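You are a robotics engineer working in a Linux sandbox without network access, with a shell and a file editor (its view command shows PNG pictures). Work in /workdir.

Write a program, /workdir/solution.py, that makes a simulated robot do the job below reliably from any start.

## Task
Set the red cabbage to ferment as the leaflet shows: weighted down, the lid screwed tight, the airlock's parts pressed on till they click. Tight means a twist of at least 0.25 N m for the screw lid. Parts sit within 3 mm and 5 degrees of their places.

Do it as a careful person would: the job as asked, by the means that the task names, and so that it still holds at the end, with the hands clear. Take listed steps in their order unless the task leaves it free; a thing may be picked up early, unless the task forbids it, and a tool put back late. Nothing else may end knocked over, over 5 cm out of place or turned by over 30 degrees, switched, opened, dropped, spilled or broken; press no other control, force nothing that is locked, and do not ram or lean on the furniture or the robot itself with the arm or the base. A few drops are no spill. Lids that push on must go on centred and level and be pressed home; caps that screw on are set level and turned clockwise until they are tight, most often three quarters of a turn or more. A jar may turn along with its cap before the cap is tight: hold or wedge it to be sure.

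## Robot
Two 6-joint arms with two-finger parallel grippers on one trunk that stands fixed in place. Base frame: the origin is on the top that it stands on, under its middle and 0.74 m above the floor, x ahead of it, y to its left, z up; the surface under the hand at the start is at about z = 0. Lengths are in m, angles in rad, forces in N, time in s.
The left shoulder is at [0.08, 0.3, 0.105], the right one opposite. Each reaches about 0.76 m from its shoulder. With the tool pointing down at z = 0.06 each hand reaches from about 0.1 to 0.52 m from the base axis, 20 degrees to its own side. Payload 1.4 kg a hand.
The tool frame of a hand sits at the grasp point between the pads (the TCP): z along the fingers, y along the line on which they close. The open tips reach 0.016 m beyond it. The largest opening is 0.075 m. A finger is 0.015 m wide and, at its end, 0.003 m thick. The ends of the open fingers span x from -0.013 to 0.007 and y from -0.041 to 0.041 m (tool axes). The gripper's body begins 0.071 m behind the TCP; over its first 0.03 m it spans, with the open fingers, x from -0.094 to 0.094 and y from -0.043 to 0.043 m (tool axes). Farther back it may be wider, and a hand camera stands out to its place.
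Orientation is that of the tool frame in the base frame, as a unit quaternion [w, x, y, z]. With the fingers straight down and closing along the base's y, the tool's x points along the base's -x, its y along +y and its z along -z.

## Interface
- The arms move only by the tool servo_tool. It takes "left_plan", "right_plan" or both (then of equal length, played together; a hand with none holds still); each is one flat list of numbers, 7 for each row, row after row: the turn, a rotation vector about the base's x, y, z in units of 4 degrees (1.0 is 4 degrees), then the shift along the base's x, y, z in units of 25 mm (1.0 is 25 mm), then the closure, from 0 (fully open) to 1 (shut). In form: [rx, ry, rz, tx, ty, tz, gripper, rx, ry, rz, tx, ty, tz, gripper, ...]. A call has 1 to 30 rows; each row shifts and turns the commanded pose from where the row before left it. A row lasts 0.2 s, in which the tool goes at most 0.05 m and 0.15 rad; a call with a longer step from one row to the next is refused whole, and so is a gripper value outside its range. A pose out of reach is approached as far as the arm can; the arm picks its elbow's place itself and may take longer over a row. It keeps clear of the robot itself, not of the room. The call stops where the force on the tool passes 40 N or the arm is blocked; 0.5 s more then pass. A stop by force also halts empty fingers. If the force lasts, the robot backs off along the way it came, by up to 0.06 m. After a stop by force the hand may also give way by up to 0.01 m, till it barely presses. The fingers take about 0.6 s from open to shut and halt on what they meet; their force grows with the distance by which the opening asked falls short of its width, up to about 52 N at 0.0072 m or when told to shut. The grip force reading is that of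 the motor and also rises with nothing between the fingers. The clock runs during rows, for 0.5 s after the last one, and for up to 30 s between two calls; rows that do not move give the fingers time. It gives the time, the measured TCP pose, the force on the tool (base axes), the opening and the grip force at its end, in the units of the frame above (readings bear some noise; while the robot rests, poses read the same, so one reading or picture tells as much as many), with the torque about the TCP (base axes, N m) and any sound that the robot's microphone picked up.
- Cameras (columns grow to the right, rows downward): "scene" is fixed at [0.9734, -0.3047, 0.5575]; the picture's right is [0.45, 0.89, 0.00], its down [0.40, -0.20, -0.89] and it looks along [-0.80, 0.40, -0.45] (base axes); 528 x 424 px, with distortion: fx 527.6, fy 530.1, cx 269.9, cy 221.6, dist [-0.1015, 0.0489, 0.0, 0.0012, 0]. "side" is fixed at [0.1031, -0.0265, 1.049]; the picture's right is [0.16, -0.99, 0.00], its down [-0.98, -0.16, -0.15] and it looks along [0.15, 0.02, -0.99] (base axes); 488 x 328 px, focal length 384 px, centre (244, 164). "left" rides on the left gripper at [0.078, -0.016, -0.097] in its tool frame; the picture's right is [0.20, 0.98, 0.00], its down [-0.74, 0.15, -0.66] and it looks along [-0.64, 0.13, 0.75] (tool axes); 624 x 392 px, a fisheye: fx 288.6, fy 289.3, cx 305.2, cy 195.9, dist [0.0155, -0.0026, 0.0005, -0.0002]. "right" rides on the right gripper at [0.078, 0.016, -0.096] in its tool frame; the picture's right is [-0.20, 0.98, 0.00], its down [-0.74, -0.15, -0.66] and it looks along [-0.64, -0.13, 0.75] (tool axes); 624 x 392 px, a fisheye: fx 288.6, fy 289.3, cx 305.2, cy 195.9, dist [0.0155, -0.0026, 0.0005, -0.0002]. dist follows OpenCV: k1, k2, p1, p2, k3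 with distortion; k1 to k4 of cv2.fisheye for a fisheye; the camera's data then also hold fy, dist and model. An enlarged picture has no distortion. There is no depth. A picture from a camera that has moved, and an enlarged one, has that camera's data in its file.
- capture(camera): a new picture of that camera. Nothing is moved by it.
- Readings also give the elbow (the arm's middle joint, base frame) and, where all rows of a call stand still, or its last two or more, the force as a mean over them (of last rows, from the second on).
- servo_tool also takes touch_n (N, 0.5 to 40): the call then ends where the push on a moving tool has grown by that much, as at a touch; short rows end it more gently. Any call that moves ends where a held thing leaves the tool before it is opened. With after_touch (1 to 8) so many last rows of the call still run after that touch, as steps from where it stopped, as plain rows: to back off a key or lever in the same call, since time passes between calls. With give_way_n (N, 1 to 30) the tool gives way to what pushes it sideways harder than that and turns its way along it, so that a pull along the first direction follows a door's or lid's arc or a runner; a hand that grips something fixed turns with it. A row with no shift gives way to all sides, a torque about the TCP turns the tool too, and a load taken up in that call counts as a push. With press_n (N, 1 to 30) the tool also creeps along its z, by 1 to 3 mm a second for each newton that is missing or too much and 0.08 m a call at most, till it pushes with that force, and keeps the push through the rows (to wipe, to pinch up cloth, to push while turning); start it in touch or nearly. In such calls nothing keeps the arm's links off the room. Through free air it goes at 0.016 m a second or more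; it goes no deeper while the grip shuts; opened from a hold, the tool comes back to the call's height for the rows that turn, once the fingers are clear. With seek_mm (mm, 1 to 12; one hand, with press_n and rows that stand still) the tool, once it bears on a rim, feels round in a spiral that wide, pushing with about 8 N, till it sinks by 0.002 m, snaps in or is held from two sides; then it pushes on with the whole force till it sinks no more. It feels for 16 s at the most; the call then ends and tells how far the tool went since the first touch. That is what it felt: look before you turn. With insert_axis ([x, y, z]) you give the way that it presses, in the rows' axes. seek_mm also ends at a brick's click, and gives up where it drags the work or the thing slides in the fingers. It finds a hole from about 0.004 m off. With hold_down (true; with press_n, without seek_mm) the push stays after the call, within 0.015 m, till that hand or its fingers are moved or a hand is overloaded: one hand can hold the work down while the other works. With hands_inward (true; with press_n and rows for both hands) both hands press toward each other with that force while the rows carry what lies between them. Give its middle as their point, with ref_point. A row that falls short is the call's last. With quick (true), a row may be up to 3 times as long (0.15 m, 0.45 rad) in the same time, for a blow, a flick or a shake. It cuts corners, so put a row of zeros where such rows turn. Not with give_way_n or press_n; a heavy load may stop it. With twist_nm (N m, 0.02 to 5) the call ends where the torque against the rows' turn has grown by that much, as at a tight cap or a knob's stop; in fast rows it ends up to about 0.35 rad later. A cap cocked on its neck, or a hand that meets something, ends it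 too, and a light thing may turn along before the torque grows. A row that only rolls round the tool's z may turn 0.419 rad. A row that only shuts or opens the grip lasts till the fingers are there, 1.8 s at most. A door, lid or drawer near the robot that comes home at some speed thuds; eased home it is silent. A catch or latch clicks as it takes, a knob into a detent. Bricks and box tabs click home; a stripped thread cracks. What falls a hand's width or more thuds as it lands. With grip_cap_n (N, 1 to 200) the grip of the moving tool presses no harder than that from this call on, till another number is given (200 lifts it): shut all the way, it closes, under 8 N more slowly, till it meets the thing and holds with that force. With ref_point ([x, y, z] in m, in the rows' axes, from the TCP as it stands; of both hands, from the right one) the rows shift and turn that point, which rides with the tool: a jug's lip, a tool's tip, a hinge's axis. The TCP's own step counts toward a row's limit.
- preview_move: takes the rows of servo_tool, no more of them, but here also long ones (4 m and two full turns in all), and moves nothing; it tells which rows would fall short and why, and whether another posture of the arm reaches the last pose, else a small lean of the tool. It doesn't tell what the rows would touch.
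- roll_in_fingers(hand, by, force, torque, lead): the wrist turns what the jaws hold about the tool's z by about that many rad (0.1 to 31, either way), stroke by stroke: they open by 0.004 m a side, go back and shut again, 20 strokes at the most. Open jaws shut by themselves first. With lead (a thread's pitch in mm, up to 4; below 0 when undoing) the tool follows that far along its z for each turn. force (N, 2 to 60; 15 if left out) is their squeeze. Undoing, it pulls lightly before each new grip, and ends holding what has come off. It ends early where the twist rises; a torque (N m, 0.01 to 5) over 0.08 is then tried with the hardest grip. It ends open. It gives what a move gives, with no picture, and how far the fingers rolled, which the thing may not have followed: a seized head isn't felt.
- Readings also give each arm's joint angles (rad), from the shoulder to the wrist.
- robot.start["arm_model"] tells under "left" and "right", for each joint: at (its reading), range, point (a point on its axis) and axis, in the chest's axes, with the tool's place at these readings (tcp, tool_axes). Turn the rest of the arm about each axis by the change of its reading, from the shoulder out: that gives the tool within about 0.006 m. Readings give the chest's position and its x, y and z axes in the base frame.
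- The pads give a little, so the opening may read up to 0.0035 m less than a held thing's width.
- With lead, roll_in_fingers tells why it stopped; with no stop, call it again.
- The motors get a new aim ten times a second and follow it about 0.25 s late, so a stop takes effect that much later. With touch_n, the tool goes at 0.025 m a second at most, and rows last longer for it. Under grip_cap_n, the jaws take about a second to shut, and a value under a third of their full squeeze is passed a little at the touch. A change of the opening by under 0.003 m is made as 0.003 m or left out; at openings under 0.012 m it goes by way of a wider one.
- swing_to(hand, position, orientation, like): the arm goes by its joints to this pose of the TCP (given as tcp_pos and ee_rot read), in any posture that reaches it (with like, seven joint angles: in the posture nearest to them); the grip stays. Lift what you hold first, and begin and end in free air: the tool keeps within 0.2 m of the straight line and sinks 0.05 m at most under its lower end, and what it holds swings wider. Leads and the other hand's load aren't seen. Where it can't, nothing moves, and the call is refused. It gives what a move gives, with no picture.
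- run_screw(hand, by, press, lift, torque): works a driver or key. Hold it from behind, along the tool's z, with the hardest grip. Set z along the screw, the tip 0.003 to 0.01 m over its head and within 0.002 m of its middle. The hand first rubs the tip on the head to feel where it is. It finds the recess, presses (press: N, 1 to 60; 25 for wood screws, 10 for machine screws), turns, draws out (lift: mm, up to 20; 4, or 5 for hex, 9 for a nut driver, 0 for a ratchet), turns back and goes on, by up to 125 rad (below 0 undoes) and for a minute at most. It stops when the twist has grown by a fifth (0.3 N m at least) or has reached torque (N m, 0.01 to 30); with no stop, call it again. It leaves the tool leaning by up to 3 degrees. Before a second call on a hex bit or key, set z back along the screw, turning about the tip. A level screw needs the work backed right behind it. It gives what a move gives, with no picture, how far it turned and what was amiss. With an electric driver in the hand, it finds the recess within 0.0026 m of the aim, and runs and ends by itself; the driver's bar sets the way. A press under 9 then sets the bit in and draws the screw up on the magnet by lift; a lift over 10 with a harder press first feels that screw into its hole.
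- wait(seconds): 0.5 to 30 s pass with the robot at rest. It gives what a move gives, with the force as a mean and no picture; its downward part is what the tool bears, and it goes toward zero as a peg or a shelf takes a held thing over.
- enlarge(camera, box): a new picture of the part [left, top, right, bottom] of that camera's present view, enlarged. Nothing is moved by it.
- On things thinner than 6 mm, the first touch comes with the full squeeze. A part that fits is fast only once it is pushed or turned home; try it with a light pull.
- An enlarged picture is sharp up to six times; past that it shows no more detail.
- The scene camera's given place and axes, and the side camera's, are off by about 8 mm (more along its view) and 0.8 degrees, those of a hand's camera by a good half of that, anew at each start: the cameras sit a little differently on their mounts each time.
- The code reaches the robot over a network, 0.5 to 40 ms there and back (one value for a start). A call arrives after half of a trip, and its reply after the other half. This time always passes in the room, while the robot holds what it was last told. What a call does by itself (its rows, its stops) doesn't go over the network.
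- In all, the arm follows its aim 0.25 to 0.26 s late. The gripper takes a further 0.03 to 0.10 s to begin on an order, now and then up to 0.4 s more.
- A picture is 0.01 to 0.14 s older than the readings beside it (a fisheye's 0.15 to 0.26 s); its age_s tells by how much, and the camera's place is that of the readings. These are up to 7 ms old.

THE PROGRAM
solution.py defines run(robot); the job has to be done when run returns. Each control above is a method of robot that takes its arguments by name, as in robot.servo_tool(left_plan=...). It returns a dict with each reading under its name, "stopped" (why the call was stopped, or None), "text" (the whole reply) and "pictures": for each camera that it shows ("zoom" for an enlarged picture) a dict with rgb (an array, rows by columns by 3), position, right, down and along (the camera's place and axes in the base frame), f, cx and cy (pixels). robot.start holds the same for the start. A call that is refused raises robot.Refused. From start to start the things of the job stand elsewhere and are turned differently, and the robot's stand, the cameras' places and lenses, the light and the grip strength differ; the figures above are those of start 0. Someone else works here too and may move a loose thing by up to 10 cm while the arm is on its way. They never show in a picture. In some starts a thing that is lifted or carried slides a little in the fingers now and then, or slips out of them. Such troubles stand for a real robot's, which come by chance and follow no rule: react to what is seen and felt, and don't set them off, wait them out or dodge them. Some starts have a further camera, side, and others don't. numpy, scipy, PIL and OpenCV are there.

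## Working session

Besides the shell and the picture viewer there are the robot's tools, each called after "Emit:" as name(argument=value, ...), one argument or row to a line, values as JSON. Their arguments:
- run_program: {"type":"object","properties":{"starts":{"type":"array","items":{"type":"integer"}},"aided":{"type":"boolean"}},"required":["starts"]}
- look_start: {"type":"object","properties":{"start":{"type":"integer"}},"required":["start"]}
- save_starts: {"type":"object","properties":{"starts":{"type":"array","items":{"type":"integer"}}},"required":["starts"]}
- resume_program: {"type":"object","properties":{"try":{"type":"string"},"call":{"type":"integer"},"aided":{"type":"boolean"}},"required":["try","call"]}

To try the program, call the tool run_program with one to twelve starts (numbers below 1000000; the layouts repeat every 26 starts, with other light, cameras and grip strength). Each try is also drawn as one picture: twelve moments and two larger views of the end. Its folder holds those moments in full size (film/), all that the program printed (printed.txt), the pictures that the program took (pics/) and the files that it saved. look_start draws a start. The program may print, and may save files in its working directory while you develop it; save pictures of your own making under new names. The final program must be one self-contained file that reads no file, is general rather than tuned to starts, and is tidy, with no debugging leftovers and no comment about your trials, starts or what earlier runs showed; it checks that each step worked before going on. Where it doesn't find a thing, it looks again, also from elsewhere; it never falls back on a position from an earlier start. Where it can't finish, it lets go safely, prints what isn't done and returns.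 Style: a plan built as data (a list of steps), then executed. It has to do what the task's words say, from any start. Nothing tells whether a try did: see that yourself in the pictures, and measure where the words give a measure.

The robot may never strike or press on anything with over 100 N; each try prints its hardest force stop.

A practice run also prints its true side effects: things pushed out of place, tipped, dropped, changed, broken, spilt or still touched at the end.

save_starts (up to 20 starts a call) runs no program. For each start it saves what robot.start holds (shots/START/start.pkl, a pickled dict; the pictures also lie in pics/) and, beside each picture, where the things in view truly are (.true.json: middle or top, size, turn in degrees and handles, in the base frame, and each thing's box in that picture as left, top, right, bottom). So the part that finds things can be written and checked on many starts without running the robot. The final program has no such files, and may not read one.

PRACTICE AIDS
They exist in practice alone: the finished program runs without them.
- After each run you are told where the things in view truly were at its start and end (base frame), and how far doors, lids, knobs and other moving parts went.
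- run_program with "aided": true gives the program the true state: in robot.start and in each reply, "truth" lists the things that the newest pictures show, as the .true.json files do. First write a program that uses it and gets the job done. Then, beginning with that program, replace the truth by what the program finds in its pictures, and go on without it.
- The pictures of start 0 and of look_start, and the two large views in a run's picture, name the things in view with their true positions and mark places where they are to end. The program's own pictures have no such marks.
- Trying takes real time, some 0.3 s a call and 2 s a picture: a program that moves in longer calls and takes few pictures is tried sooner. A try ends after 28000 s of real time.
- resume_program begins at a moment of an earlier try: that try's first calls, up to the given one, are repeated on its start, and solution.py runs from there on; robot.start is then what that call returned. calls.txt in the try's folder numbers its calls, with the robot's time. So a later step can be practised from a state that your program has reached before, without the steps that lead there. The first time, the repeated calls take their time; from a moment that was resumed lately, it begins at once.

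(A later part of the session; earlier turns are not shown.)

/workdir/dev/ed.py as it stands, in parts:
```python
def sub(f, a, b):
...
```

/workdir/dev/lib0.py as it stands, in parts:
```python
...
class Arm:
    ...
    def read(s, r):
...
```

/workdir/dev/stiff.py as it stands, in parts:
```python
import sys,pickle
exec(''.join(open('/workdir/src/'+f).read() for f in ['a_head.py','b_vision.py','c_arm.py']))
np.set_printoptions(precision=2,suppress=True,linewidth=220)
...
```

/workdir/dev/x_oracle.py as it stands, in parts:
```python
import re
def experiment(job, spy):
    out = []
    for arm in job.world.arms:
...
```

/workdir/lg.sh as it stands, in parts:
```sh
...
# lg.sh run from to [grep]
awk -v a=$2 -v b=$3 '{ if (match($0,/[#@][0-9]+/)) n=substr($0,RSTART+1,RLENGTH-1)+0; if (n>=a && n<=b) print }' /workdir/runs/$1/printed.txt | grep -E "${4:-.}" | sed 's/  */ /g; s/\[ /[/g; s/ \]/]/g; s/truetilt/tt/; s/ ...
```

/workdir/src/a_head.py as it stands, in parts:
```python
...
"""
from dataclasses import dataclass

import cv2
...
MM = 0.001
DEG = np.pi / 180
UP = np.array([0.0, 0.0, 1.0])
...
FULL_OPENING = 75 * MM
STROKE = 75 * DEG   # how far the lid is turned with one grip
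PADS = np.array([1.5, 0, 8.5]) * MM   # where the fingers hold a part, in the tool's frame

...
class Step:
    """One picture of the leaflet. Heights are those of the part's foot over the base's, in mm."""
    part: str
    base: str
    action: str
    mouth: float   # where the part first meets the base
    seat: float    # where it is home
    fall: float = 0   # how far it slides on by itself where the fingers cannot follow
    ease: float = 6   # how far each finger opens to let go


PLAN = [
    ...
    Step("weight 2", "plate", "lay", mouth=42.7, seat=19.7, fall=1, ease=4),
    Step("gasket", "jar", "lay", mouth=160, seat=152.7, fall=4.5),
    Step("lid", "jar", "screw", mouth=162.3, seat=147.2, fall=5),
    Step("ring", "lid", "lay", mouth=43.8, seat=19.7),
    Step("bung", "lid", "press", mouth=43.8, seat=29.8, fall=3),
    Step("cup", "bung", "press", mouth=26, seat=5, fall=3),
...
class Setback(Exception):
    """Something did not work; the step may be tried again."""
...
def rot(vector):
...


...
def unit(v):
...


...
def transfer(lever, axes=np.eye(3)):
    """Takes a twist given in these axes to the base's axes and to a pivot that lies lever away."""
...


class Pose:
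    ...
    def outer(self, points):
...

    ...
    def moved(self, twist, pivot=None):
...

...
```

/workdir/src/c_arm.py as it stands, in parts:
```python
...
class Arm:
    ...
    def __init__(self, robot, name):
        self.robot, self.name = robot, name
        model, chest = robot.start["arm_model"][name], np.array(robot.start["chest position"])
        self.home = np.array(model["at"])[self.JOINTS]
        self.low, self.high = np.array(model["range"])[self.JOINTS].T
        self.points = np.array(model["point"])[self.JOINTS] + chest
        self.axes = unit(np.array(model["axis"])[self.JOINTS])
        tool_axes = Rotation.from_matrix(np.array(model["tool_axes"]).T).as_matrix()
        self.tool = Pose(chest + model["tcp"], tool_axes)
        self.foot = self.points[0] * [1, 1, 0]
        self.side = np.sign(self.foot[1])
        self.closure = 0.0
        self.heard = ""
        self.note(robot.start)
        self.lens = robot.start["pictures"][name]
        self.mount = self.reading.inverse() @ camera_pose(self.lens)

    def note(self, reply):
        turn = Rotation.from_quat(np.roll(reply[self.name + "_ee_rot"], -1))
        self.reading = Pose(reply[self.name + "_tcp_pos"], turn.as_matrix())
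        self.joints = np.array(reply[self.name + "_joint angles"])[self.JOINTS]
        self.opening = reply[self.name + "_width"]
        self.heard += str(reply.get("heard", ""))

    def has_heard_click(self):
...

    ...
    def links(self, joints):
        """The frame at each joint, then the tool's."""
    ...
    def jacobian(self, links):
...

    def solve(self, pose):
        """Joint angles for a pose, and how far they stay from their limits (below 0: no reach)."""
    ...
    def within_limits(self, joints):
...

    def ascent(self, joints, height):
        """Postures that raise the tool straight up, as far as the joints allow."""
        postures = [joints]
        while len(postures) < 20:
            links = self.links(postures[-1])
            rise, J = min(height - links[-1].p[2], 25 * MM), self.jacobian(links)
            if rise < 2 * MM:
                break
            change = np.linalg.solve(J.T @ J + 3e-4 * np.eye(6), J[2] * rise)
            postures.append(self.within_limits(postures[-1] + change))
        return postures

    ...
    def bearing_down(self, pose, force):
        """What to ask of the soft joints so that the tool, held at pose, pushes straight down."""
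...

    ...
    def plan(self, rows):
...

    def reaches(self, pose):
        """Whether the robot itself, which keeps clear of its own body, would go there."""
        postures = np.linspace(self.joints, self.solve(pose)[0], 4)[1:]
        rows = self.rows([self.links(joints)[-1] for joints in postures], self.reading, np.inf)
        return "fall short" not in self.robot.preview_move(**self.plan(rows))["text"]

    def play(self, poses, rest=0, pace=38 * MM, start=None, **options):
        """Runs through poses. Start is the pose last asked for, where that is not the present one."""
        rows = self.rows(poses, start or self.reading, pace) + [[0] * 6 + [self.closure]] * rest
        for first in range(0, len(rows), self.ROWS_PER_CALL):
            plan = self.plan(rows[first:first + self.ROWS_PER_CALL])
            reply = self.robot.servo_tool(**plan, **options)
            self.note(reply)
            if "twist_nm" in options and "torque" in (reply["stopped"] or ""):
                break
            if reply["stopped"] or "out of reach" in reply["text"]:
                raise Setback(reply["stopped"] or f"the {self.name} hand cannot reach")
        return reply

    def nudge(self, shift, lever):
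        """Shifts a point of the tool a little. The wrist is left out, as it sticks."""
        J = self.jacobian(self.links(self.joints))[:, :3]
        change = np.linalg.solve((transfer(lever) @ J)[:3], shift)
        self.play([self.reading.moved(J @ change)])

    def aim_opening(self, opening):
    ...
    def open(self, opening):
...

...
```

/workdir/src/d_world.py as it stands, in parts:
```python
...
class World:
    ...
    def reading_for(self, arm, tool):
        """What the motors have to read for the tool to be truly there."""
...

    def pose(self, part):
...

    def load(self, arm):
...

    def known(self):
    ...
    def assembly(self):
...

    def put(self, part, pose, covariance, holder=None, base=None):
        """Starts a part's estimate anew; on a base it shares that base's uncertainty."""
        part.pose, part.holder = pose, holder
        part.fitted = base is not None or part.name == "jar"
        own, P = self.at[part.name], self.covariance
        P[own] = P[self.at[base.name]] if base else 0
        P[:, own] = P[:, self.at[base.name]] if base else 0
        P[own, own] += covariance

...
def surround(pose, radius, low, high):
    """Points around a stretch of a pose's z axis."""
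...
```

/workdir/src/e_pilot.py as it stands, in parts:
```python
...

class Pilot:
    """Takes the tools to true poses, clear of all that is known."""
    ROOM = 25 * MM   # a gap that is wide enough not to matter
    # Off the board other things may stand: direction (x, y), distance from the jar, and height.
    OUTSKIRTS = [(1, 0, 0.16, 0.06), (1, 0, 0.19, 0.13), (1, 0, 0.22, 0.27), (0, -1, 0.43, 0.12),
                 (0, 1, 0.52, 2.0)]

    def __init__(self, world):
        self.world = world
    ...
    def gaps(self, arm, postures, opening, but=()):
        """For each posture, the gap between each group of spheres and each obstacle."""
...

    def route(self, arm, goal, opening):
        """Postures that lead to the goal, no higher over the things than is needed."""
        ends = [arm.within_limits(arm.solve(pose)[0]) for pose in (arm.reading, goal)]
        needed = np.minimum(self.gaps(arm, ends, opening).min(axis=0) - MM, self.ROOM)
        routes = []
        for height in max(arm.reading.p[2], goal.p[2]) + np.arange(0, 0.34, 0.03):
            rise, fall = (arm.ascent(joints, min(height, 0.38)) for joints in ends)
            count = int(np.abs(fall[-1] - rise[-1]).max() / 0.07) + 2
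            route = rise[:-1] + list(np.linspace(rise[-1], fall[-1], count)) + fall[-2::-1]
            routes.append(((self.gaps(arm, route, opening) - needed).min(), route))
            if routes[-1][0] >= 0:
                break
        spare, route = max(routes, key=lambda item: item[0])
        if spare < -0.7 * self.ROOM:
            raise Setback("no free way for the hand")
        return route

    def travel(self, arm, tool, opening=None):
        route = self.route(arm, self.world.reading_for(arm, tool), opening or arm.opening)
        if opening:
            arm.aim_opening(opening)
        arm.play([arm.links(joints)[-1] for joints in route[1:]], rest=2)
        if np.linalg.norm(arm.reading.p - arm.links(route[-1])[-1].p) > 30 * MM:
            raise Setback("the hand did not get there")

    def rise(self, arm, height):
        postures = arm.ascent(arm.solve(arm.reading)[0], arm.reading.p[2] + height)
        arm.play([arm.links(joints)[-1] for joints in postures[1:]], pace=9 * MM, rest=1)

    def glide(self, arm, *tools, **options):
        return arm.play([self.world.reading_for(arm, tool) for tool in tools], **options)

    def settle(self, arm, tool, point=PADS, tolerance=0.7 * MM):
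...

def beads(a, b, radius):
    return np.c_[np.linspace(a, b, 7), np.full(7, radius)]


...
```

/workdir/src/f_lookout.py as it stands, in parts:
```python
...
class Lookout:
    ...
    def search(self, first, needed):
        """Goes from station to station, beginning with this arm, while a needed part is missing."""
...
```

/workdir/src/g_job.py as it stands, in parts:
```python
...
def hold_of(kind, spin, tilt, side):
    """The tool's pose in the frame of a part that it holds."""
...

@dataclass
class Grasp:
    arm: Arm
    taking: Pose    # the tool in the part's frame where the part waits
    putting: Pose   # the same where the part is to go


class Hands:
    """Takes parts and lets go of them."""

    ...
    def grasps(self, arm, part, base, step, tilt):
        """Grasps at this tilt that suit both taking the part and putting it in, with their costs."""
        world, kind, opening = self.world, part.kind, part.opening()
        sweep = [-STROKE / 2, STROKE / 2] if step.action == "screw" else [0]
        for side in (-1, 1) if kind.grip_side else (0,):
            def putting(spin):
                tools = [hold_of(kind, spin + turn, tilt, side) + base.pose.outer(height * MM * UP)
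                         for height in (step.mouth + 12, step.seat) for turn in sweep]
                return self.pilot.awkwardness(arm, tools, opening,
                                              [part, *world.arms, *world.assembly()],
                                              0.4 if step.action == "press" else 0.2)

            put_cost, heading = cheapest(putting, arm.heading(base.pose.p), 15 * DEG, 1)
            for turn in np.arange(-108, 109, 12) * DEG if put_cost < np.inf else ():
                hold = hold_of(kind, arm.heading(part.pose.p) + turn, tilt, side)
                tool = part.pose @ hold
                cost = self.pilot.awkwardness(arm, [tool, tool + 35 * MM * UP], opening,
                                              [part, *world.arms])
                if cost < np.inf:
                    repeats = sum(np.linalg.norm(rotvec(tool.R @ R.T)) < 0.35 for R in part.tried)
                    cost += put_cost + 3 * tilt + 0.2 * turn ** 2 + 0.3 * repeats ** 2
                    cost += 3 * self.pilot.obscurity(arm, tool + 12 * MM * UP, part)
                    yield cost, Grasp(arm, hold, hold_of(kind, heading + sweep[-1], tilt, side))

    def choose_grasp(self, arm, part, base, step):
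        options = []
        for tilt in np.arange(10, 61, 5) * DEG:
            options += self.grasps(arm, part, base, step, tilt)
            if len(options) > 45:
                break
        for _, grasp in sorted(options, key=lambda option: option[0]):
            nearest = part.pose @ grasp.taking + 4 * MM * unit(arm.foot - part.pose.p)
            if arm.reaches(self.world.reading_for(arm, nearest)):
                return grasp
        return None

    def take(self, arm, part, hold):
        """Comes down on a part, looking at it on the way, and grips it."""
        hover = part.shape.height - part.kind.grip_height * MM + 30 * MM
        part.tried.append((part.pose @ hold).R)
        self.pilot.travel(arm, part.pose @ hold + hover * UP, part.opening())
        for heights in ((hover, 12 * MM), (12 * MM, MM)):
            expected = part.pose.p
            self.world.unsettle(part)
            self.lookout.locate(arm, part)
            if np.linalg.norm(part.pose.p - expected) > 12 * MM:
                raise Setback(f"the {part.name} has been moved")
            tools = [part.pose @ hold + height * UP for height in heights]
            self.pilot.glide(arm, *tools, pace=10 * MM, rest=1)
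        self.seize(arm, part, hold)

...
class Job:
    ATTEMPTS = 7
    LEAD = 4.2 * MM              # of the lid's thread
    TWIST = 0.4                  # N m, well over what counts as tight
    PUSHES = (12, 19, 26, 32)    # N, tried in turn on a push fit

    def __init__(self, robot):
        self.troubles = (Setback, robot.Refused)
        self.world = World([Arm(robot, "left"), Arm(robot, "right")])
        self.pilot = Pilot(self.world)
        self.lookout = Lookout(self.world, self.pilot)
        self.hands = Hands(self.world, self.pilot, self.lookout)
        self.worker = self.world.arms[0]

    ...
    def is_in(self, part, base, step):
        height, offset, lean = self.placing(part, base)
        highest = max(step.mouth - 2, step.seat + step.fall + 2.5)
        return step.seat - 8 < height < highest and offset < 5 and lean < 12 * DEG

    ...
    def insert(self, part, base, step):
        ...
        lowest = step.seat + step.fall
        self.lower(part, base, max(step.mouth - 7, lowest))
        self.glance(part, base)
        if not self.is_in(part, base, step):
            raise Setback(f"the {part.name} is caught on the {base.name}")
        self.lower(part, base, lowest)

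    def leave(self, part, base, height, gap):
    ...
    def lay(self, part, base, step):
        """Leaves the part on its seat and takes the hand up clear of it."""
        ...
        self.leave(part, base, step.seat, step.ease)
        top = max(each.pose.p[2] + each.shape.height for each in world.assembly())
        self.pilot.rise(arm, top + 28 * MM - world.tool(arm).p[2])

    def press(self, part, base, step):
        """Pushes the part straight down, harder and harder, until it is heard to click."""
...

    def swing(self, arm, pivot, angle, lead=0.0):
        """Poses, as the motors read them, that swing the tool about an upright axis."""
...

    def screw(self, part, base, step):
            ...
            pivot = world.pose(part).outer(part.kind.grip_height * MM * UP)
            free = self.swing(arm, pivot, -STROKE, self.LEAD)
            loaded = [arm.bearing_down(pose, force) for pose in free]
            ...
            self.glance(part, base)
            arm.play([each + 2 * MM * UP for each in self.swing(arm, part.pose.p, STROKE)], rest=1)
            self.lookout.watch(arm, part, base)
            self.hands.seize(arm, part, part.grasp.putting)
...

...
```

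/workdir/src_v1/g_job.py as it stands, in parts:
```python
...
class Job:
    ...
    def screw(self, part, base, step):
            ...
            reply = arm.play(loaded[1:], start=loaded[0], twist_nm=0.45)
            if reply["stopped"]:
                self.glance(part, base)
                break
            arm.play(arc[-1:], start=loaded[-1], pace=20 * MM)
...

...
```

```bash
cd /workdir && for r in 019_start17 019_start18 017_start7 019_start2; do echo "== $r"; awk '/^== insert.*(bung|cup|cap)/{p=1} /^== (is_seated|carry_out)/{p=0} p' runs/$r/printed.txt | grep -vE "^    @[0-9]+ l " | sed -E 's/ t[0-9]+\/[0-9]+//; s/ r\[[^]]*\]//; s/T\[[^]]*\]//; s/  */ /g; s/tw\[[^]]*\]\[[^]]*\]//; s/truetilt/tt/; s/\[.stops so far[^]]*\]//' | cut -c1-130; done | head -120
```

```text
== 019_start17
== insert after #324 bung cpu 40
 #325 r n4 d[-0. -0. -9.8] -> [295.4 75.6 235. ] w24.9/32 F[-1. -0.9 4.5] 
 @327 r bung ok s0.90 x1  at[298. 70.9 199.3] lean[0.6 0.3] err[ 3.1 -3.1 0.3] tt 1 yaw 7.0
 @327 r lid ok s0.67 x0  at[297. 70.4 159.8] lean[ 0.3 -0.1] err[ 3.1 -3.6 0.7] tt 0 yaw -174.0
 #328 r n3 d[-0. -0. -6.8] -> [294.9 75.7 230.4] w24.9/32 F[-0.2 1.6 11.6] 
== press after #328 bung cpu 41
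 #329 r n6 d[-12.4 -20.4 -29.7] -> [293.5 74.7 220.9] w24.9/32 F[-2.9 -4.3 17.5] ['heard: snap']
 #330 r n3 d[12.4 20.4 24.4] -> [294.6 76. 224.8] w24.9/32 F[-0.3 0. 7.9] 
== lay after #330 bung cpu 41
 #331 r n1 d[0. 0. 0.] -> [294.4 76.2 226.2] w37.8/0 F[-0.3 -0.1 0.8] 
 #332 r n4 d[-0.9 -1.4 21.5] -> [295.9 77. 245.1] w37.8/0 F[-4.8 -5.7 -5.8] 
== insert after #352 cup cpu 45
 #353 r n4 d[-0.1 0. -9.1] -> [294.7 73.4 264. ] w33.0/24 F[3.6 6.9 5.3] 
 @355 r cup ok s0.59 x1  at[296.1 70.4 205. ] lean[1. 0.9] err[ 2.7 -3. 0.5] tt 1 yaw -26.0
 @355 r bung ok s0.76 x1  at[295.7 70.5 189.7] lean[ 0.4 -0.4] err[ 1.8 -3.6 0.7] tt 0 yaw 7.0
 #356 r n3 d[-0.1 0.1 -7.2] -> [294.7 73.3 257.5] w33.0/24 F[3.6 5.9 4.9] 
== press after #356 cup cpu 45
 #357 r n7 d[-13.4 -21.6 -31. ] -> [294.4 72. 250.1] w33.0/25 F[-1.9 -3.6 11.7] 
 #358 r n5 d[ -8.4 -13.6 -13.7] -> [292. 71.5 245.3] w33.0/25 F[-1.2 -3.5 17.4] ['heard: snap']
 #359 r n5 d[21.8 35.1 39.2] -> [294.8 74.2 253. ] w33.0/25 F[-3.1 -3.3 -5.3] 
== lay after #359 cup cpu 45
 #360 r n1 d[0. 0. 0.] -> [294.4 74.4 252.9] w45.9/0 F[ 0.3 0.8 -0.2] 
 #361 r n8 d[-2.7 -4.3 49.2] -> [292.4 71.4 304.3] w45.9/0 F[-3.3 -5.9 -7.2] 
== insert after #417 cap cpu 57
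 #418 r n4 d[-0.1 0.1 -8.8] -> [294.1 74.7 284. ] w40.2/24 F[4.2 6.7 6.9] 
 @420 r cap ok s0.95 x0  at[295.4 71.6 260.8] lean[ 0.6 -0.2] err[ 2.5 -3.4 0.7] tt 0 yaw -149.0
 @420 r cup ok s0.65 x2  at[294.5 70.9 194.4] lean[0.4 0.2] err[ 0.8 -3. -0.1] tt 1 yaw -26.0
== press after #420 cap cpu 57
 #421 r n7 d[-13.2 -21.4 -29.8] -> [293.6 73. 278. ] w40.2/24 F[-2.4 -4. 7.9] ['heard: snap']
 #422 r n3 d[13.2 21.4 27.6] -> [295.5 73.8 281.8] w40.2/24 F[ -4.6 -5.4 -11.6] 
== lay after #422 cap cpu 58
 #423 r n1 d[0. 0. 0.] -> [294.5 74.1 282.1] w53.1/0 F[3.5 5.3 4.5] 
 #424 r n5 d[-1.5 -2.3 23.1] -> [293.9 74.3 309. ] w53.1/0 F[-3.6 -5.8 -7.1] 
== 019_start18
== insert after #340 bung cpu 51
 #341 r n4 d[ 0.1 0.2 -9.7] -> [363.3 63.6 242.7] w24.6/34 F[2.5 3.2 9.8] 
 @343 r bung ok s0.88 x2  at[369. 67. 201.4] lean[-0.6 0.4] err[ 2.9 11.1 2.4] tt 0 yaw 14.0
 @343 r lid ok s0.63 x2  at[367.7 67.2 160.6] lean[ 0.4 -0.2] err[ 1.8 11.1 1.5] tt 0 yaw 180.0
 #344 r n3 d[ 0.1 0.1 -7.5] -> [363.3 63.4 241.5] w24.6/33 F[-0.7 -1.3 13.8] 
== press after #344 bung cpu 52
 #345 r n7 d[-16.8 -18.8 -36. ] -> [361.6 63.4 227.2] w24.6/32 F[-2.4 -2.6 24.8] 
 #346 r n5 d[-10.5 -11.9 -15.4] -> [361. 65. 220.] w24.6/30 F[-5. -6. 24.5] 
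 #347 r n5 d[-11.1 -12.6 -17.2] -> [363.9 65.4 231.2] w24.6/30 F[-6.6 -8.5 9.1] stopped in row 4 (right hand): the force on the to
!! SETBACK in press stopped in row 4 (right hand): the force on the tool passed its limit at 40 N (the readings are from after the
!! SETBACK in carry_out stopped in row 4 (right hand): the force on the tool passed its limit at 40 N (the readings are from after
Setback with the bung: stopped in row 4 (right hand): the force on the tool passed its limit at 40 N (the readings are from after 
== insert after #358 bung cpu 53
 @360 r bung ok s0.89 x3  at[369.5 68. 198.1] lean[-0.1 0.1] err[ 2.5 12. 2.1] tt 0 yaw 8.0
 @360 r lid ok s0.62 x2  at[368.5 67.7 160.8] lean[ 0.3 -0.2] err[ 1.7 10.6 1.7] tt 0 yaw 180.0
 #361 r n2 d[ 0.1 0.1 -4. ] -> [365.1 64.5 242.1] w24.9/31 F[5.2 5.8 7.9] 
== press after #361 bung cpu 53
 #362 r n7 d[-16.4 -19. -33.4] -> [363. 62.8 235.9] w24.9/31 F[-2.6 -2.7 17.9] 
 #363 r n5 d[-10.3 -11.9 -13.9] -> [362.7 63.1 228.5] w24.9/30 F[-0.3 -0.9 23. ] 
 #364 r n5 d[-10.7 -12.5 -13.3] -> [362.2 63.4 221.4] w24.9/31 F[ 1.6 2.4 27.9] ['heard: snap', 'stops so far: 1, the hardest at 4
 #365 r n7 d[37.4 43.4 49.1] -> [364.4 65.5 233.9] w24.9/31 F[ 2.1 2.3 10.6] 
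== lay after #365 bung cpu 53
 #366 r n1 d[0. 0. 0.] -> [365.7 66.5 231.9] w37.8/0 F[-4.2 -4.2 -4.6] 
 #367 r n5 d[-1.6 -1.9 26.2] -> [364.7 64.7 258.8] w37.8/0 F[-5.2 -6.4 -7.3] 
== insert after #387 cup cpu 58
 #388 r n4 d[ 0.1 0.4 -10.2] -> [364.3 62.3 275.6] w33.3/24 F[5. 5.4 6.3] 
 @390 r cup ok s0.58 x1  at[368.6 67.5 209. ] lean[-0.3 0.1] err[ 1.4 10.6 2.5] tt 1 yaw -37.0
 @390 r bung ok s0.79 x1  at[368.1 67.4 190.8] lean[ 0.3 -0.5] err[ 1.2 10.3 1.8] tt 0 yaw 8.0
 #391 r n4 d[ 0.1 0.3 -9.9] -> [363.9 63.1 265.3] w33.3/24 F[5.2 6.5 5.6] 
== press after #391 cup cpu 58
 #392 r n7 d[-17.7 -20.5 -33.7] -> [362. 61.4 259.5] w33.3/25 F[ 1.3 1.7 14.1] 
 #393 r n5 d[-11.3 -13.1 -15.9] -> [361.3 61. 255.8] w33.3/25 F[-1.4 -1.4 16.2] ['heard: snap', 'stops so far: 1, the hardest at 4
 #394 r n6 d[29. 33.6 46.8] -> [363.4 63.3 262.5] w33.3/24 F[ -5.1 -6. -11. ] 
== lay after #394 cup cpu 58
 #395 r n1 d[0. 0. 0.] -> [364.5 64. 266.6] w46.2/0 F[-4.6 -6.3 -5.1] 
 #396 r n8 d[-3.8 -4.7 44.5] -> [362.7 61.5 313.5] w46.2/0 F[0.8 0.4 1.4] 
== insert after #449 cap cpu 71
 #450 r n5 d[ -0. 0.3 -14.2] -> [363.1 63. 291.4] w40.0/26 F[3.9 4.6 7.2] 
 @452 r cap ok s0.90 x0  at[368. 68.4 261.7] lean[-0.1 -0.1] err[ 1.9 10.4 1.6] tt 0 yaw -7.0
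 @452 r cup ok s0.61 x2  at[366.9 68. 195.7] lean[ 0.2 -0.1] err[-0. 11. 1.2] tt 1 yaw -38.0
== press after #452 cap cpu 71
 #453 r n7 d[-17.1 -19.7 -32.8] -> [360.2 62.4 285.8] w40.0/25 F[-0.4 -0.8 16. ] ['heard: snap', 'stops so far: 1, the hardest at 
 #454 r n4 d[17.1 19.7 30.8] -> [363.1 63.1 289.9] w40.0/25 F[-5. -6.2 -8.6] 
== lay after #454 cap cpu 71
 #455 r n1 d[0. 0. 0.] -> [363.7 63. 291.1] w52.9/0 F[-4.6 -6.7 -7. ] 
 #456 r n5 d[-2.6 -3.2 22.1] -> [362.2 62.3 314.4] w52.9/0 F[-4. -4.6 -5.2] 
== 017_start7
== insert after #286 bung cpu 4
 #287 r n4 d[ 0.1 0.1 -10.5] -> [301. 44.6 234.2] w23.2/31 F[ 1.2 2.9 10.2] 
 @289 r bung ok s0.92 x1  at[306.4 48.8 199.8] lean[-1. -2.4] err[ 7.1 -0.8 0.8] tt 3 yaw -103.0
 @289 r lid ok s0.67 x1  at[305.4 48.9 159.4] lean[ 0.3 -0.1] err[ 5.5 -1.1 0.3] tt 0 yaw 174.0
 #290 r n3 d[-0. 0.1 -7.6] -> [301. 44.6 229.6] w23.2/31 F[-0.8 -0.2 13.2] 
== press after #290 bung cpu 5
 @292 r bung ok s0.93 x0  at[306.3 48.8 196.1] lean[-1.3 -2.9] err[ 7. -0.9 0. ] tt 3 yaw -103.0
 @292 r lid ok s0.67 x0  at[305.4 48.9 159.4] lean[ 0.3 -0.1] err[ 5.6 -1.1 0.3] tt 0 yaw 174.0
 #293 r n4 d[ -7.3 -10.5 -13.4] -> [300.9 44.5 226.4] w23.2/31 F[-3.9 -3.6 20.5] 
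 @295 r bung ok s0.93 x1  at[306.3 48.8 194.3] lean[-1.1 -2.3] err[ 6. -1.7 0.3] tt 2 yaw -103.0
 @295 r lid ok s0.67 x1  at[305.4 48.9 159.3] lean[ 0.3 -0.1] err[ 5.5 -1.2 0.2] tt 0 yaw 174.0
 #296 r n4 d[-5.7 -8.1 -7. ] -> [300.8 43.7 222.2] w23.2/30 F[-2.3 -3.5 18.6] 
 @298 r bung ok s0.93 x2  at[306.8 48. 193.3] lean[-0.9 -1.9] err[ 6.6 -2.4 -0.7] tt 2 yaw -103.0
 @298 r lid ok s0.66 x4  at[305.4 48.6 159.2] lean[ 0.4 -0.1] err[ 5.6 -1.4 0.1] tt 0 yaw 174.0
 #299 r n4 d[-5.8 -8.3 -6.3] -> [300.1 43.2 218.5] w23.2/31 F[-3.8 -3.1 21.8] 
 @301 r bung ok s0.95 x3  at[305.6 48.1 192.4] lean[-0.7 -1.9] err[ 5.5 -2.3 -0.6] tt 2 yaw -103.0
 @301 r lid ok s0.67 x6  at[305.1 48.3 159.1] lean[ 0.4 -0.1] err[ 5.3 -1.7 0. ] tt 0 yaw 174.0
 #302 r n4 d[-5.9 -8.4 -5.6] -> [300.3 42.9 214.3] w23.2/32 F[ 0.5 1.7 24.9] ['heard: snap']
 @304 r bung ok s0.93 x0  at[306.1 47.5 187.9] lean[-0.3 -0.8] err[ 6. -2.6 -1.1] tt 1 yaw -103.0
 @304 r lid ok s0.65 x4  at[305.1 48.1 159.1] lean[ 0.4 -0. ] err[ 5.3 -2. -0. ] tt 0 yaw 174.0
 #305 r n5 d[24.6 35.4 29.3] -> [300.9 46.1 223.6] w23.2/31 F[-1.1 -0.8 5.6] 
== release after #305 bung cpu 8
 #306 r n1 d[0. 0. 0.] -> [300.1 45.4 223.1] w38.2/0 F[2.6 3.3 4.4] 
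 #307 r n3 d[-0.5 -0.7 13.8] -> [302.4 47.3 235.6] w38.2/0 F[-3.8 -6.3 -5.9] 
 @309 r lid MISS s0.61 x70  at[305.2 48.2 159.1] lean[ 0.4 -0. ] err[ 5.3 -1.8 -0. ] tt 0 yaw 174.0
 @309 r lid MISS s0.61 x26  at[305.2 48.2 159.1] lean[ 0.4 -0. ] err[ 5.3 -1.8 -0. ] tt 0 yaw 174.0
 @309 r bung MISS s0.84 x48  at[305.4 48.3 189. ] lean[-0. -0.4] err[ 5.4 -1.8 0. ] tt 1 yaw -103.0
 @309 r bung ok s0.85 x14  at[307.9 52.6 192.9] lean[-0.3 -1. ] err[7.8 2.4 3.9] tt 1 yaw -103.0
== insert after #327 cup cpu 13
 #328 r n4 d[-0. 0.2 -9.2] -> [304.1 46. 262.9] w32.5/21 F[3.2 7.3 4.9] 
 @330 r cup ok s0.61 x0  at[305.3 48.4 206.5] lean[1.4 1.1] err[ 5.2 -0.9 2. ] tt 2 yaw -20.0
 @330 r bung ok s0.74 x0  at[305.3 48.8 191.2] lean[-0.2 -0.8] err[ 5.3 -1.3 2.2] tt 1 yaw -103.0
 #331 r n3 d[-0. 0.1 -7.3] -> [303.5 45.8 254.8] w32.5/21 F[3.6 5.7 5.2] 
== press after #331 cup cpu 13
 @333 r cup ok s0.60 x0  at[305. 48.5 198.7] lean[1.6 1. ] err[ 6. -0.9 2.1] tt 2 yaw -20.0
 @333 r bung ok s0.36 x2  at[305.2 49. 191.2] lean[-0.2 -0.9] err[ 5.2 -1.2 2.2] tt 1 yaw -103.0
 #334 r n5 d[ -9.1 -13.3 -17.6] -> [303. 45.4 251.6] w32.5/22 F[ 1.7 3.5 10. ] 
 @336 r cup ok s0.62 x1  at[305. 48.4 197. ] lean[1.4 0.9] err[ 5.9 -1. 1.5] tt 2 yaw -20.0
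```

```bash
cd /workdir && for r in 019_start17 019_start12 019_start8 019_start15; do echo "== $r"; awk '/^== insert.*(gasket)/{p=1} /^== (carry_out)/{p=0} p' runs/$r/printed.txt | grep -vE "^    @[0-9]+ . jar" | sed -E 's/ t[0-9]+\/[0-9]+//; s/ r\[[^]]*\]//; s/T\[[^]]*\]//; s/  */ /g; s/tw\[[^]]*\]\[[^]]*\]//; s/truetilt/tt/; s/\[.stops so far[^]]*\]//' | cut -c1-130; done | head -90
```

```text
== 019_start17
== insert after #124 gasket cpu 17
 #125 l n3 d[ 0.1 -0. -5.2] -> [315.9 111.6 192.2] w8.7/28 F[ 4.8 -2.3 5. ] 
 @126 r gasket ok s0.77 x1  at[295.5 71.8 169.8] lean[-0. 0.2] err[ 0.5 -3.2 0.6] tt 0 yaw -124.0
 @127 l gasket ok s0.89 x0  at[296.2 71.8 170.1] lean[-0.1 0.2] err[ 1.2 -3.2 0.9] tt 0 yaw -124.0
 #128 l n2 d[ 0. 0. -0.5] -> [316.3 112.6 191.9] w8.7/28 F[ 3.4 -3.1 4.1] 
== lay after #128 gasket cpu 18
 #129 l n1 d[0. 0. 0.] -> [316.4 112.8 191.8] w20.7/0 F[-0.5 -0.8 0.3] 
 #130 l n3 d[-0.5 0.4 14.7] -> [317.4 111.2 206.4] w20.7/0 F[-4.2 2.3 -4. ] 
== is_seated after #130 gasket cpu 18
 @131 r gasket ok s0.83 x6  at[295.2 72.1 167.1] lean[-2.2 1.2] err[ 0. -2.8 -0.1] tt 2 yaw -124.0
 @132 l gasket ok s0.89 x3  at[295.2 72.2 167.4] lean[-2.1 1. ] err[-0. -2.7 0.2] tt 2 yaw -124.0
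 SEAT gasket False [2.7 1.5 2.4]
!! SETBACK in carry_out the gasket sits askew on the jar
Setback with the gasket: the gasket sits askew on the jar
== insert after #140 gasket cpu 19
 @141 r gasket ok s0.77 x3  at[295.3 70.5 169.4] lean[-0.2 3.1] err[ 0.3 -3.3 0.1] tt 3 yaw -121.0
 @142 l gasket ok s0.88 x2  at[295.9 70.6 169.1] lean[-0.2 3.1] err[ 0.8 -3.2 -0.1] tt 3 yaw -121.0
== lay after #142 gasket cpu 20
 #143 l n1 d[0. 0. 0.] -> [317.5 111.7 192.6] w21.3/0 F[ 0.6 -0.3 0.5] 
 #144 l n3 d[-0.4 0.3 14. ] -> [319.9 109.7 207.1] w21.3/0 F[-3.9 2.2 -4.2] 
== is_seated after #144 gasket cpu 20
 @145 r gasket ok s0.82 x11  at[295.7 71.4 167.5] lean[-1.7 2.6] err[ 0.5 -2.4 -0.7] tt 3 yaw -121.0
 @146 l gasket ok s0.89 x4  at[295.6 71.2 168. ] lean[-1.7 2.5] err[ 0.4 -2.6 -0.2] tt 3 yaw -121.0
 SEAT gasket False [3.3 2.3 3. ]
!! SETBACK in carry_out the gasket sits askew on the jar
Setback with the gasket: the gasket sits askew on the jar
== insert after #155 gasket cpu 22
 @156 r gasket ok s0.78 x2  at[295.1 72.1 165.4] lean[0.1 0.2] err[ 0.1 -3.9 0.2] tt 0 yaw -122.0
 @157 l gasket ok s0.90 x3  at[295.8 72.4 165.2] lean[0. 0.1] err[ 0.8 -3.6 0. ] tt 0 yaw -122.0
== lay after #157 gasket cpu 22
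 #158 l n1 d[0. 0. 0.] -> [319.5 111.3 191.7] w20.7/0 F[-3.2 2.6 -3.6] 
 #159 l n3 d[-0.5 0.3 14.2] -> [320.5 110.4 207.1] w20.7/0 F[-4.5 3.6 -3.9] 
== is_seated after #159 gasket cpu 22
 @160 r gasket ok s0.79 x1  at[295. 72.4 165.1] lean[0.1 0.2] err[ 0. -3.5 -0.1] tt 0 yaw -122.0
 @161 l gasket ok s0.90 x3  at[295.1 72.6 165.4] lean[ 0.1 -0. ] err[ 0.1 -3.4 0.2] tt 0 yaw -122.0
 SEAT gasket True [0.7 1.3 0.1]
== 019_start12
== insert after #117 gasket cpu 19
 #118 l n3 d[ 0. 0. -5.4] -> [293.9 79. 194.5] w8.2/22 F[ 3.5 -2.2 4.1] 
 @119 r gasket ok s0.80 x0  at[270.9 52.4 169.5] lean[ 1.4 -1. ] err[2.1 3.3 0.3] tt 2 yaw -117.0
 @120 l gasket ok s0.88 x0  at[270.4 52.8 169. ] lean[ 1.4 -1. ] err[ 1.5 3.7 -0.2] tt 2 yaw -117.0
== lay after #120 gasket cpu 19
 #121 l n1 d[0. 0. 0.] -> [294.5 79.5 194.2] w21.3/0 F[-2. 1. -1.2] 
 #122 l n3 d[-0.4 0.4 13.9] -> [295.6 77.5 208.2] w21.3/0 F[-4.1 3.7 -4.7] 
== is_seated after #122 gasket cpu 19
 @123 r gasket ok s0.72 x7  at[271.4 52.8 167.4] lean[2.8 0.2] err[2.6 2.8 0.2] tt 3 yaw -117.0
 @124 l gasket ok s0.88 x3  at[271.3 52.5 167.8] lean[2.9 0. ] err[2.5 2.5 0.6] tt 3 yaw -117.0
 SEAT gasket False [3. 1. 2.9]
!! SETBACK in carry_out the gasket sits askew on the jar
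Setback with the gasket: the gasket sits askew on the jar
== insert after #132 gasket cpu 21
 @133 r gasket ok s0.73 x0  at[273.2 53. 167.8] lean[2. 1.4] err[2.4 3.1 0.6] tt 2 yaw -116.0
 @134 l gasket ok s0.87 x1  at[272.6 53.3 167.3] lean[2. 1.3] err[1.8 3.4 0.1] tt 2 yaw -116.0
== lay after #134 gasket cpu 21
 #135 l n1 d[0. 0. 0.] -> [298.2 79.7 191.9] w21.3/0 F[-2.2 2.6 -3. ] 
 #136 l n3 d[-0.4 0.4 14.4] -> [300. 77.2 207.2] w21.3/0 F[-4.3 4.6 -4.8] 
== is_seated after #136 gasket cpu 21
 @137 r gasket ok s0.78 x1  at[273.3 53.3 165.5] lean[0.2 0.2] err[3.3 3.3 0.3] tt 0 yaw -116.0
 @138 l gasket ok s0.85 x1  at[273.3 53.4 165.5] lean[ 0.2 -0. ] err[3.3 3.4 0.3] tt 0 yaw -116.0
 SEAT gasket True [0.8 0.7 0.2]
== 019_start8
== insert after #128 gasket cpu 20
 #129 l n3 d[ 0. 0. -5.2] -> [307.2 105.2 186.7] w8.8/32 F[ 4. -3.7 2.2] 
 @130 r gasket ok s0.75 x0  at[282.3 54.8 169. ] lean[ 1.3 -1.1] err[ 3.4 -0.3 0.8] tt 2 yaw -70.0
 @131 l gasket ok s0.93 x0  at[282.1 54.7 169. ] lean[ 1.2 -1.1] err[ 3.2 -0.4 0.8] tt 2 yaw -70.0
== lay after #131 gasket cpu 21
 #132 l n1 d[0. 0. 0.] -> [307.8 104.9 186.5] w20.6/0 F[ 2.8 -3.6 1.5] 
 #133 l n3 d[-0.5 0.4 14.8] -> [308.8 102.7 201.8] w20.6/0 F[-4.2 4.4 -5. ] 
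== is_seated after #133 gasket cpu 21
 @134 r gasket ok s0.75 x7  at[282.5 54.7 167.8] lean[ 2.1 -1.8] err[ 3.7 -0.4 0.6] tt 3 yaw -70.0
 @135 l gasket ok s0.93 x1  at[282.5 54.8 167.7] lean[ 2.2 -1.9] err[ 3.7 -0.4 0.5] tt 3 yaw -70.0
 SEAT gasket False [2.9 1.3 2.9]
!! SETBACK in carry_out the gasket sits askew on the jar
Setback with the gasket: the gasket sits askew on the jar
== insert after #143 gasket cpu 22
 @144 r gasket ok s0.75 x2  at[283.4 54.4 165.8] lean[0.1 0. ] err[ 3.4 -0.6 0.6] tt 0 yaw -70.0
 @145 l gasket ok s0.93 x2  at[283. 54.7 165.6] lean[0.1 0.1] err[ 3. -0.2 0.4] tt 0 yaw -70.0
== lay after #145 gasket cpu 23
 #146 l n1 d[0. 0. 0.] -> [311.3 103.5 188.8] w20.6/0 F[ 1.2 -1.5 2.1] 
 #147 l n3 d[-0.4 0.3 13.1] -> [312.7 101.6 201.6] w20.6/0 F[-4.3 4.1 -4. ] 
== is_seated after #147 gasket cpu 23
 @148 r gasket ok s0.77 x1  at[283.3 54.5 165.6] lean[0.1 0.1] err[ 3.3 -0.4 0.4] tt 0 yaw -70.0
 @149 l gasket ok s0.91 x1  at[283.2 54.7 165.3] lean[ 0.1 -0. ] err[ 3.2 -0.3 0.1] tt 0 yaw -70.0
 SEAT gasket True [0.4 0.9 0.1]
== 019_start15
== insert after #122 gasket cpu 18
 #123 l n3 d[ 0. -0. -4.3] -> [304.4 79.5 192.8] w8.8/31 F[ 0.9 -0.8 2.7] 
 @124 r gasket ok s0.71 x0  at[281.8 46.3 169.6] lean[ 1. -0.5] err[-1.1 -4.7 0.4] tt 1 yaw -109.0
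 @125 l gasket ok s0.92 x0  at[281.6 46.6 169.4] lean[ 1. -0.5] err[-1.3 -4.4 0.2] tt 1 yaw -109.0
```

```bash
cd /workdir && rm -rf src_v2 && cp -r src src_v2 && cat > /tmp/e1.py <<'E'
from ed import sub
# ---- head
sub('a_head.py','from dataclasses import dataclass\n','import re\nfrom dataclasses import dataclass\n')
sub('a_head.py','STROKE = 75 * DEG   # how far the lid is turned with one grip\n','')
sub('a_head.py','''    ease: float = 6   # how far each finger opens to let go
''','''    ease: float = 6   # how far each finger opens to let go
    sweep: float = 0  # how far the hand may have to turn it with one grip, anticlockwise
''')
sub('a_head.py','seat=152.7, fall=4.5)','seat=152.7, fall=2)')
sub('a_head.py','seat=147.2, fall=5)','seat=147.2, fall=5, sweep=-75 * DEG)')
sub('a_head.py','seat=29.8, fall=3)','seat=29.8, fall=3, sweep=56 * DEG)')
# ---- arm
sub('c_arm.py','''        self.low, self.high = np.array(model["range"])[self.JOINTS].T
''','''        self.low, self.high = np.array(model["range"])[self.JOINTS].T
        self.low[2] = 0.3   # the elbow stays bent
''')
sub('c_arm.py','''            rise, J = min(height - links[-1].p[2], 25 * MM), self.jacobian(links)
            if rise < 2 * MM:
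                break
''','''            rise = min(height - links[-1].p[2], 8 * MM * min(len(postures), 3))
            if rise < 2 * MM:
                break
            J = self.jacobian(links)
''')
sub('c_arm.py','''    def reaches(self, pose):
        """Whether the robot itself, which keeps clear of its own body, would go there."""
        postures = np.linspace(self.joints, self.solve(pose)[0], 4)[1:]
        rows = self.rows([self.links(joints)[-1] for joints in postures], self.reading, np.inf)
        return "fall short" not in self.robot.preview_move(**self.plan(rows))["text"]
''','''    def reaches(self, postures):
        """Whether the robot itself, which keeps clear of its own body, would take these postures."""
        approach = np.linspace(self.joints, postures[0], 4)[1:-1]
        path = [*approach, *postures[::len(postures) // 28 + 1]]
        rows = self.rows([self.links(joints)[-1] for joints in path], self.reading, np.inf)
        text = self.robot.preview_move(**self.plan(rows))["text"]
        last_short = re.search(r"fall short: row (?:\\d+, )*(\\d+)", text)
        return not last_short or int(last_short[1]) <= len(approach)
''')
sub('c_arm.py','''            if reply["stopped"] or "out of reach" in reply["text"]:
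                raise Setback(reply["stopped"] or f"the {self.name} hand cannot reach")
''','''            if reply["stopped"]:
                raise Setback(reply["stopped"])
''')
sub('c_arm.py','''        """Shifts a point of the tool a little. The wrist is left out, as it sticks."""
        J = self.jacobian(self.links(self.joints))[:, :3]
        change = np.linalg.solve((transfer(lever) @ J)[:3], shift)
        self.play([self.reading.moved(J @ change)])
''','''        """Shifts a point of the tool a little; without the wrist, which sticks, where that works."""
        J = self.jacobian(self.links(self.joints))[:, :3]
        twist = J @ np.linalg.solve((transfer(lever) @ J)[:3], shift)
        slight = np.linalg.norm(twist[3:]) < 1.5 * DEG
        self.play([self.reading.moved(twist) if slight else self.reading + shift])
''')
sub('c_arm.py','''        self.opening = reply[self.name + "_width"]
''','''        self.opening = reply[self.name + "_width"]
        self.force = np.linalg.norm(reply[self.name + "_wrist_force"])
''')
# ---- pilot
s=open('/workdir/src/e_pilot.py').read()
a=s.index('    def route('); b=s.index('    def travel(')
s=s[:a]+'''    def route(self, arm, goal, opening):
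        """Postures that lead up, across and down to the goal, no higher or wider than is needed."""
        ends, rooms = zip(arm.solve(arm.reading), arm.solve(goal))
        if rooms[1] < -arm.LIMIT_MARGIN:
            raise Setback(f"the {arm.name} hand cannot reach that far")
        wanted = np.minimum(self.gaps(arm, ends, opening).min(axis=0) - MM, self.ROOM)

        def trial(heights, detour=np.zeros(6)):
            rise, fall = (arm.ascent(*end) for end in zip(ends, np.minimum(heights, 0.38)))
            across = arm.within_limits(bow(rise[-1], fall[-1], detour))
            postures = [*rise, *across[1:-1], *fall[::-1]]
            lack = np.maximum(wanted - self.gaps(arm, postures, opening).min(axis=0), 0)
            return Route(np.linalg.norm(lack), heights, detour, postures)

        random, level = np.random.default_rng(0), max(arm.reading.p[2], goal.p[2])
        best = None
        for number in range(150):
            if number < 10:
                route = trial(np.full(2, level + 0.03 * number))
            else:
                route = trial(random.normal(best.heights, 0.04), random.normal(best.detour, 0.12))
            if not best or route.lack < best.lack:
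                if route.lack < 8 * MM and not arm.reaches(route.postures[1:]):
                    route.lack += 8 * MM
                best = route if not best or route.lack < best.lack else best
            if best.lack <= 0.06 * MM * number:
                break
        if best.lack > 0.8 * self.ROOM:
            raise Setback(f"there is no free way for the {arm.name} hand")
        return best.postures

'''+s[b:]
s=s.replace('''class Pilot:''','''@dataclass
class Route:
    lack: float          # of room along it
    heights: np.ndarray  # to which the tool rises at either end
    detour: np.ndarray   # of the joints halfway
    postures: list


class Pilot:''')
s=s.replace('''def beads(''','''def bow(a, b, detour):
    """Postures from a to b that start and end gently, and lie off the straight way by detour."""
    count = int((np.abs(b - a) + 2 * np.abs(detour)).max() / 0.055) + 2
    share = (1 - np.cos(np.linspace(0, np.pi, count)[:, None])) / 2
    return a + share * (b - a) + np.sin(np.pi * share) * detour


def beads(''')
open('/workdir/src/e_pilot.py','w').write(s)
# ---- job
sub('g_job.py','''        sweep = [-STROKE / 2, STROKE / 2] if step.action == "screw" else [0]
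''','''        sweep = {-step.sweep / 2, step.sweep / 2}
''')
sub('g_job.py','for height in (step.mouth + 12, step.seat)','for height in (step.mouth + 24, step.seat)')
sub('g_job.py','0.4 if step.action == "press" else 0.2)','0.3 if step.action == "press" else 0.15)')
sub('g_job.py','''                    yield cost, Grasp(arm, hold, hold_of(kind, heading + sweep[-1], tilt, side))''','''                    yield cost, Grasp(arm, hold, hold_of(kind, heading - step.sweep / 2, tilt, side))''')
sub('g_job.py','''            nearest = part.pose @ grasp.taking + 4 * MM * unit(arm.foot - part.pose.p)
            if arm.reaches(self.world.reading_for(arm, nearest)):
''','''            nearest = part.pose @ grasp.taking + 5 * MM * unit(arm.foot - part.pose.p)
            joints = arm.solve(self.world.reading_for(arm, nearest))[0]
            if arm.reaches(arm.ascent(joints, nearest.p[2] + 40 * MM)[::-1]):
''')
sub('g_job.py','''        hover = part.shape.height - part.kind.grip_height * MM + 30 * MM
''','''        hover = self.world.top_near(part) + 30 * MM - (part.pose @ hold).outer(PADS)[2]
''')
sub('d_world.py','''    def put(self, part''','''    def top_near(self, part):
        """The height of the highest thing at or right beside a part."""
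        return max(surround(each.pose, each.shape.radius, 0, each.shape.height)[:, 2].max()
                   for each in self.known()
                   if np.linalg.norm((each.pose.p - part.pose.p)[:2]) < 70 * MM)

    def put(self, part''')
sub('g_job.py','''        top = max(each.pose.p[2] + each.shape.height for each in world.assembly())
        self.pilot.rise(arm, top + 28 * MM - world.tool(arm).p[2])''','''        self.pilot.rise(arm, world.top_near(part) + 28 * MM - world.tool(arm).p[2])''')
sub('g_job.py','max(step.mouth - 2, step.seat','max(step.mouth - 3.2, step.seat')
sub('g_job.py','max(step.mouth - 7, lowest)','max(step.mouth - 9, lowest)')
sub('g_job.py','''        if not self.is_in(part, base, step):
            raise Setback(f"the {part.name} is caught''','''        if not self.is_in(part, base, step):
            if step.action == "press":   # a keyed part is offered at another turn next time
                part.grasp.putting = Pose(R=rot(step.sweep / 3 * UP)) @ part.grasp.putting
            raise Setback(f"the {part.name} is caught''')
sub('g_job.py','''    LEAD = 4.2 * MM              # of the lid's thread
    TWIST = 0.4                  # N m, well over what counts as tight
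    PUSHES = (12, 19, 26, 32)    # N, tried in turn on a push fit
''','''    LEAD = 4.2 * MM                     # of the lid's thread
    TWIST = 0.4                         # N m, well over what counts as tight
    PUSHES = (10, 15, 19, 22, 25, 28)   # N, tried in turn on a push fit
''')
s=open('/workdir/src/g_job.py').read()
a=s.index('    def press('); b=s.index('    def swing(')
s=s[:a]+'''    def bear_down(self, part, forces, turn=0.0):
        """Pushes on a part with each force in turn, twisting it on each time, until it clicks."""
        world, arm = self.world, part.holder
        tool, pivot, asked = world.tool(arm), world.pose(part).p, arm.reading
        for force in forces:
            turned = tool.moved(np.r_[0, 0, 0, turn * UP], pivot)
            reading = world.reading_for(arm, turned)
            if arm.has_heard_click() or arm.force > 30 or arm.solve(reading)[1] < 0:
                break
            tool, start, asked = turned, asked, arm.bearing_down(reading, force)
            arm.play([asked], start=start, pace=8 * MM, rest=1)
            tool.p[2] = min(tool.p[2], world.tool(arm).p[2] + force * arm.GIVE)
        arm.play([world.reading_for(arm, tool)], start=asked, pace=15 * MM)

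    def press(self, part, base, step):
        """Pushes the part home. One that goes down without a click is twisted until it takes."""
        self.bear_down(part, self.PUSHES)
        if step.sweep and not part.holder.has_heard_click():
            self.bear_down(part, [8] * 9, step.sweep / 9)
        if not part.holder.has_heard_click():
            raise Setback(f"the {part.name} has not clicked")
        self.lay(part, base, step)

'''+s[b:]
s=s.replace('self.swing(arm, pivot, -STROKE, self.LEAD)','self.swing(arm, pivot, step.sweep, self.LEAD)')
s=s.replace('''            arm.play([each + 2 * MM * UP for each in self.swing(arm, part.pose.p, STROKE)], rest=1)
''','''            back = self.swing(arm, part.pose.p, -step.sweep)
            arm.play([pose + 2 * MM * UP for pose in back], rest=1)
''')
open('/workdir/src/g_job.py','w').write(s)
E
PYTHONPATH=dev python3 /tmp/e1.py && ./build.sh && grep -n STROKE src/*.py; grep -h "fall short" runs/0*/printed.txt | sed 's/.*fall short: //; s/(.*//' | sort | uniq -c | sort -rn | head; cd dev; python3 - <<'E'
import pickle
o=pickle.load(open('/workdir/runs/018_start3/oracle.pkl','rb'))
print(o[0][-1][:600]); print(o[39][-1][:600])
E
```

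```text
    194 row 3 
     78 row 2, 3 
      5 row 1, 2, 3 
      2 row 4 
      1 row 3, 4 
left hand would fall short: row 12, 13, 14, 15, 16, 17, 18, 19, 20, 21, 22, 23, 24, 25, 26, 27, 28, 29 (row 12: the arm would meet the robot's body; short by 0.005 m and 0.0 rad; no clear posture reaches the last pose from here)
left hand would fall short: row 3, 4, 5, 6, 7, 8, 9, 10, 11, 12, 13, 14, 15, 16, 17, 18, 19, 20, 21, 22, 23, 24, 25, 26, 27, 28, 29 (row 3: joint 6 at its end (1 is at the shoulder); short by 0.01 m and 0.122 rad; no clear posture reaches the last pose from here)
```

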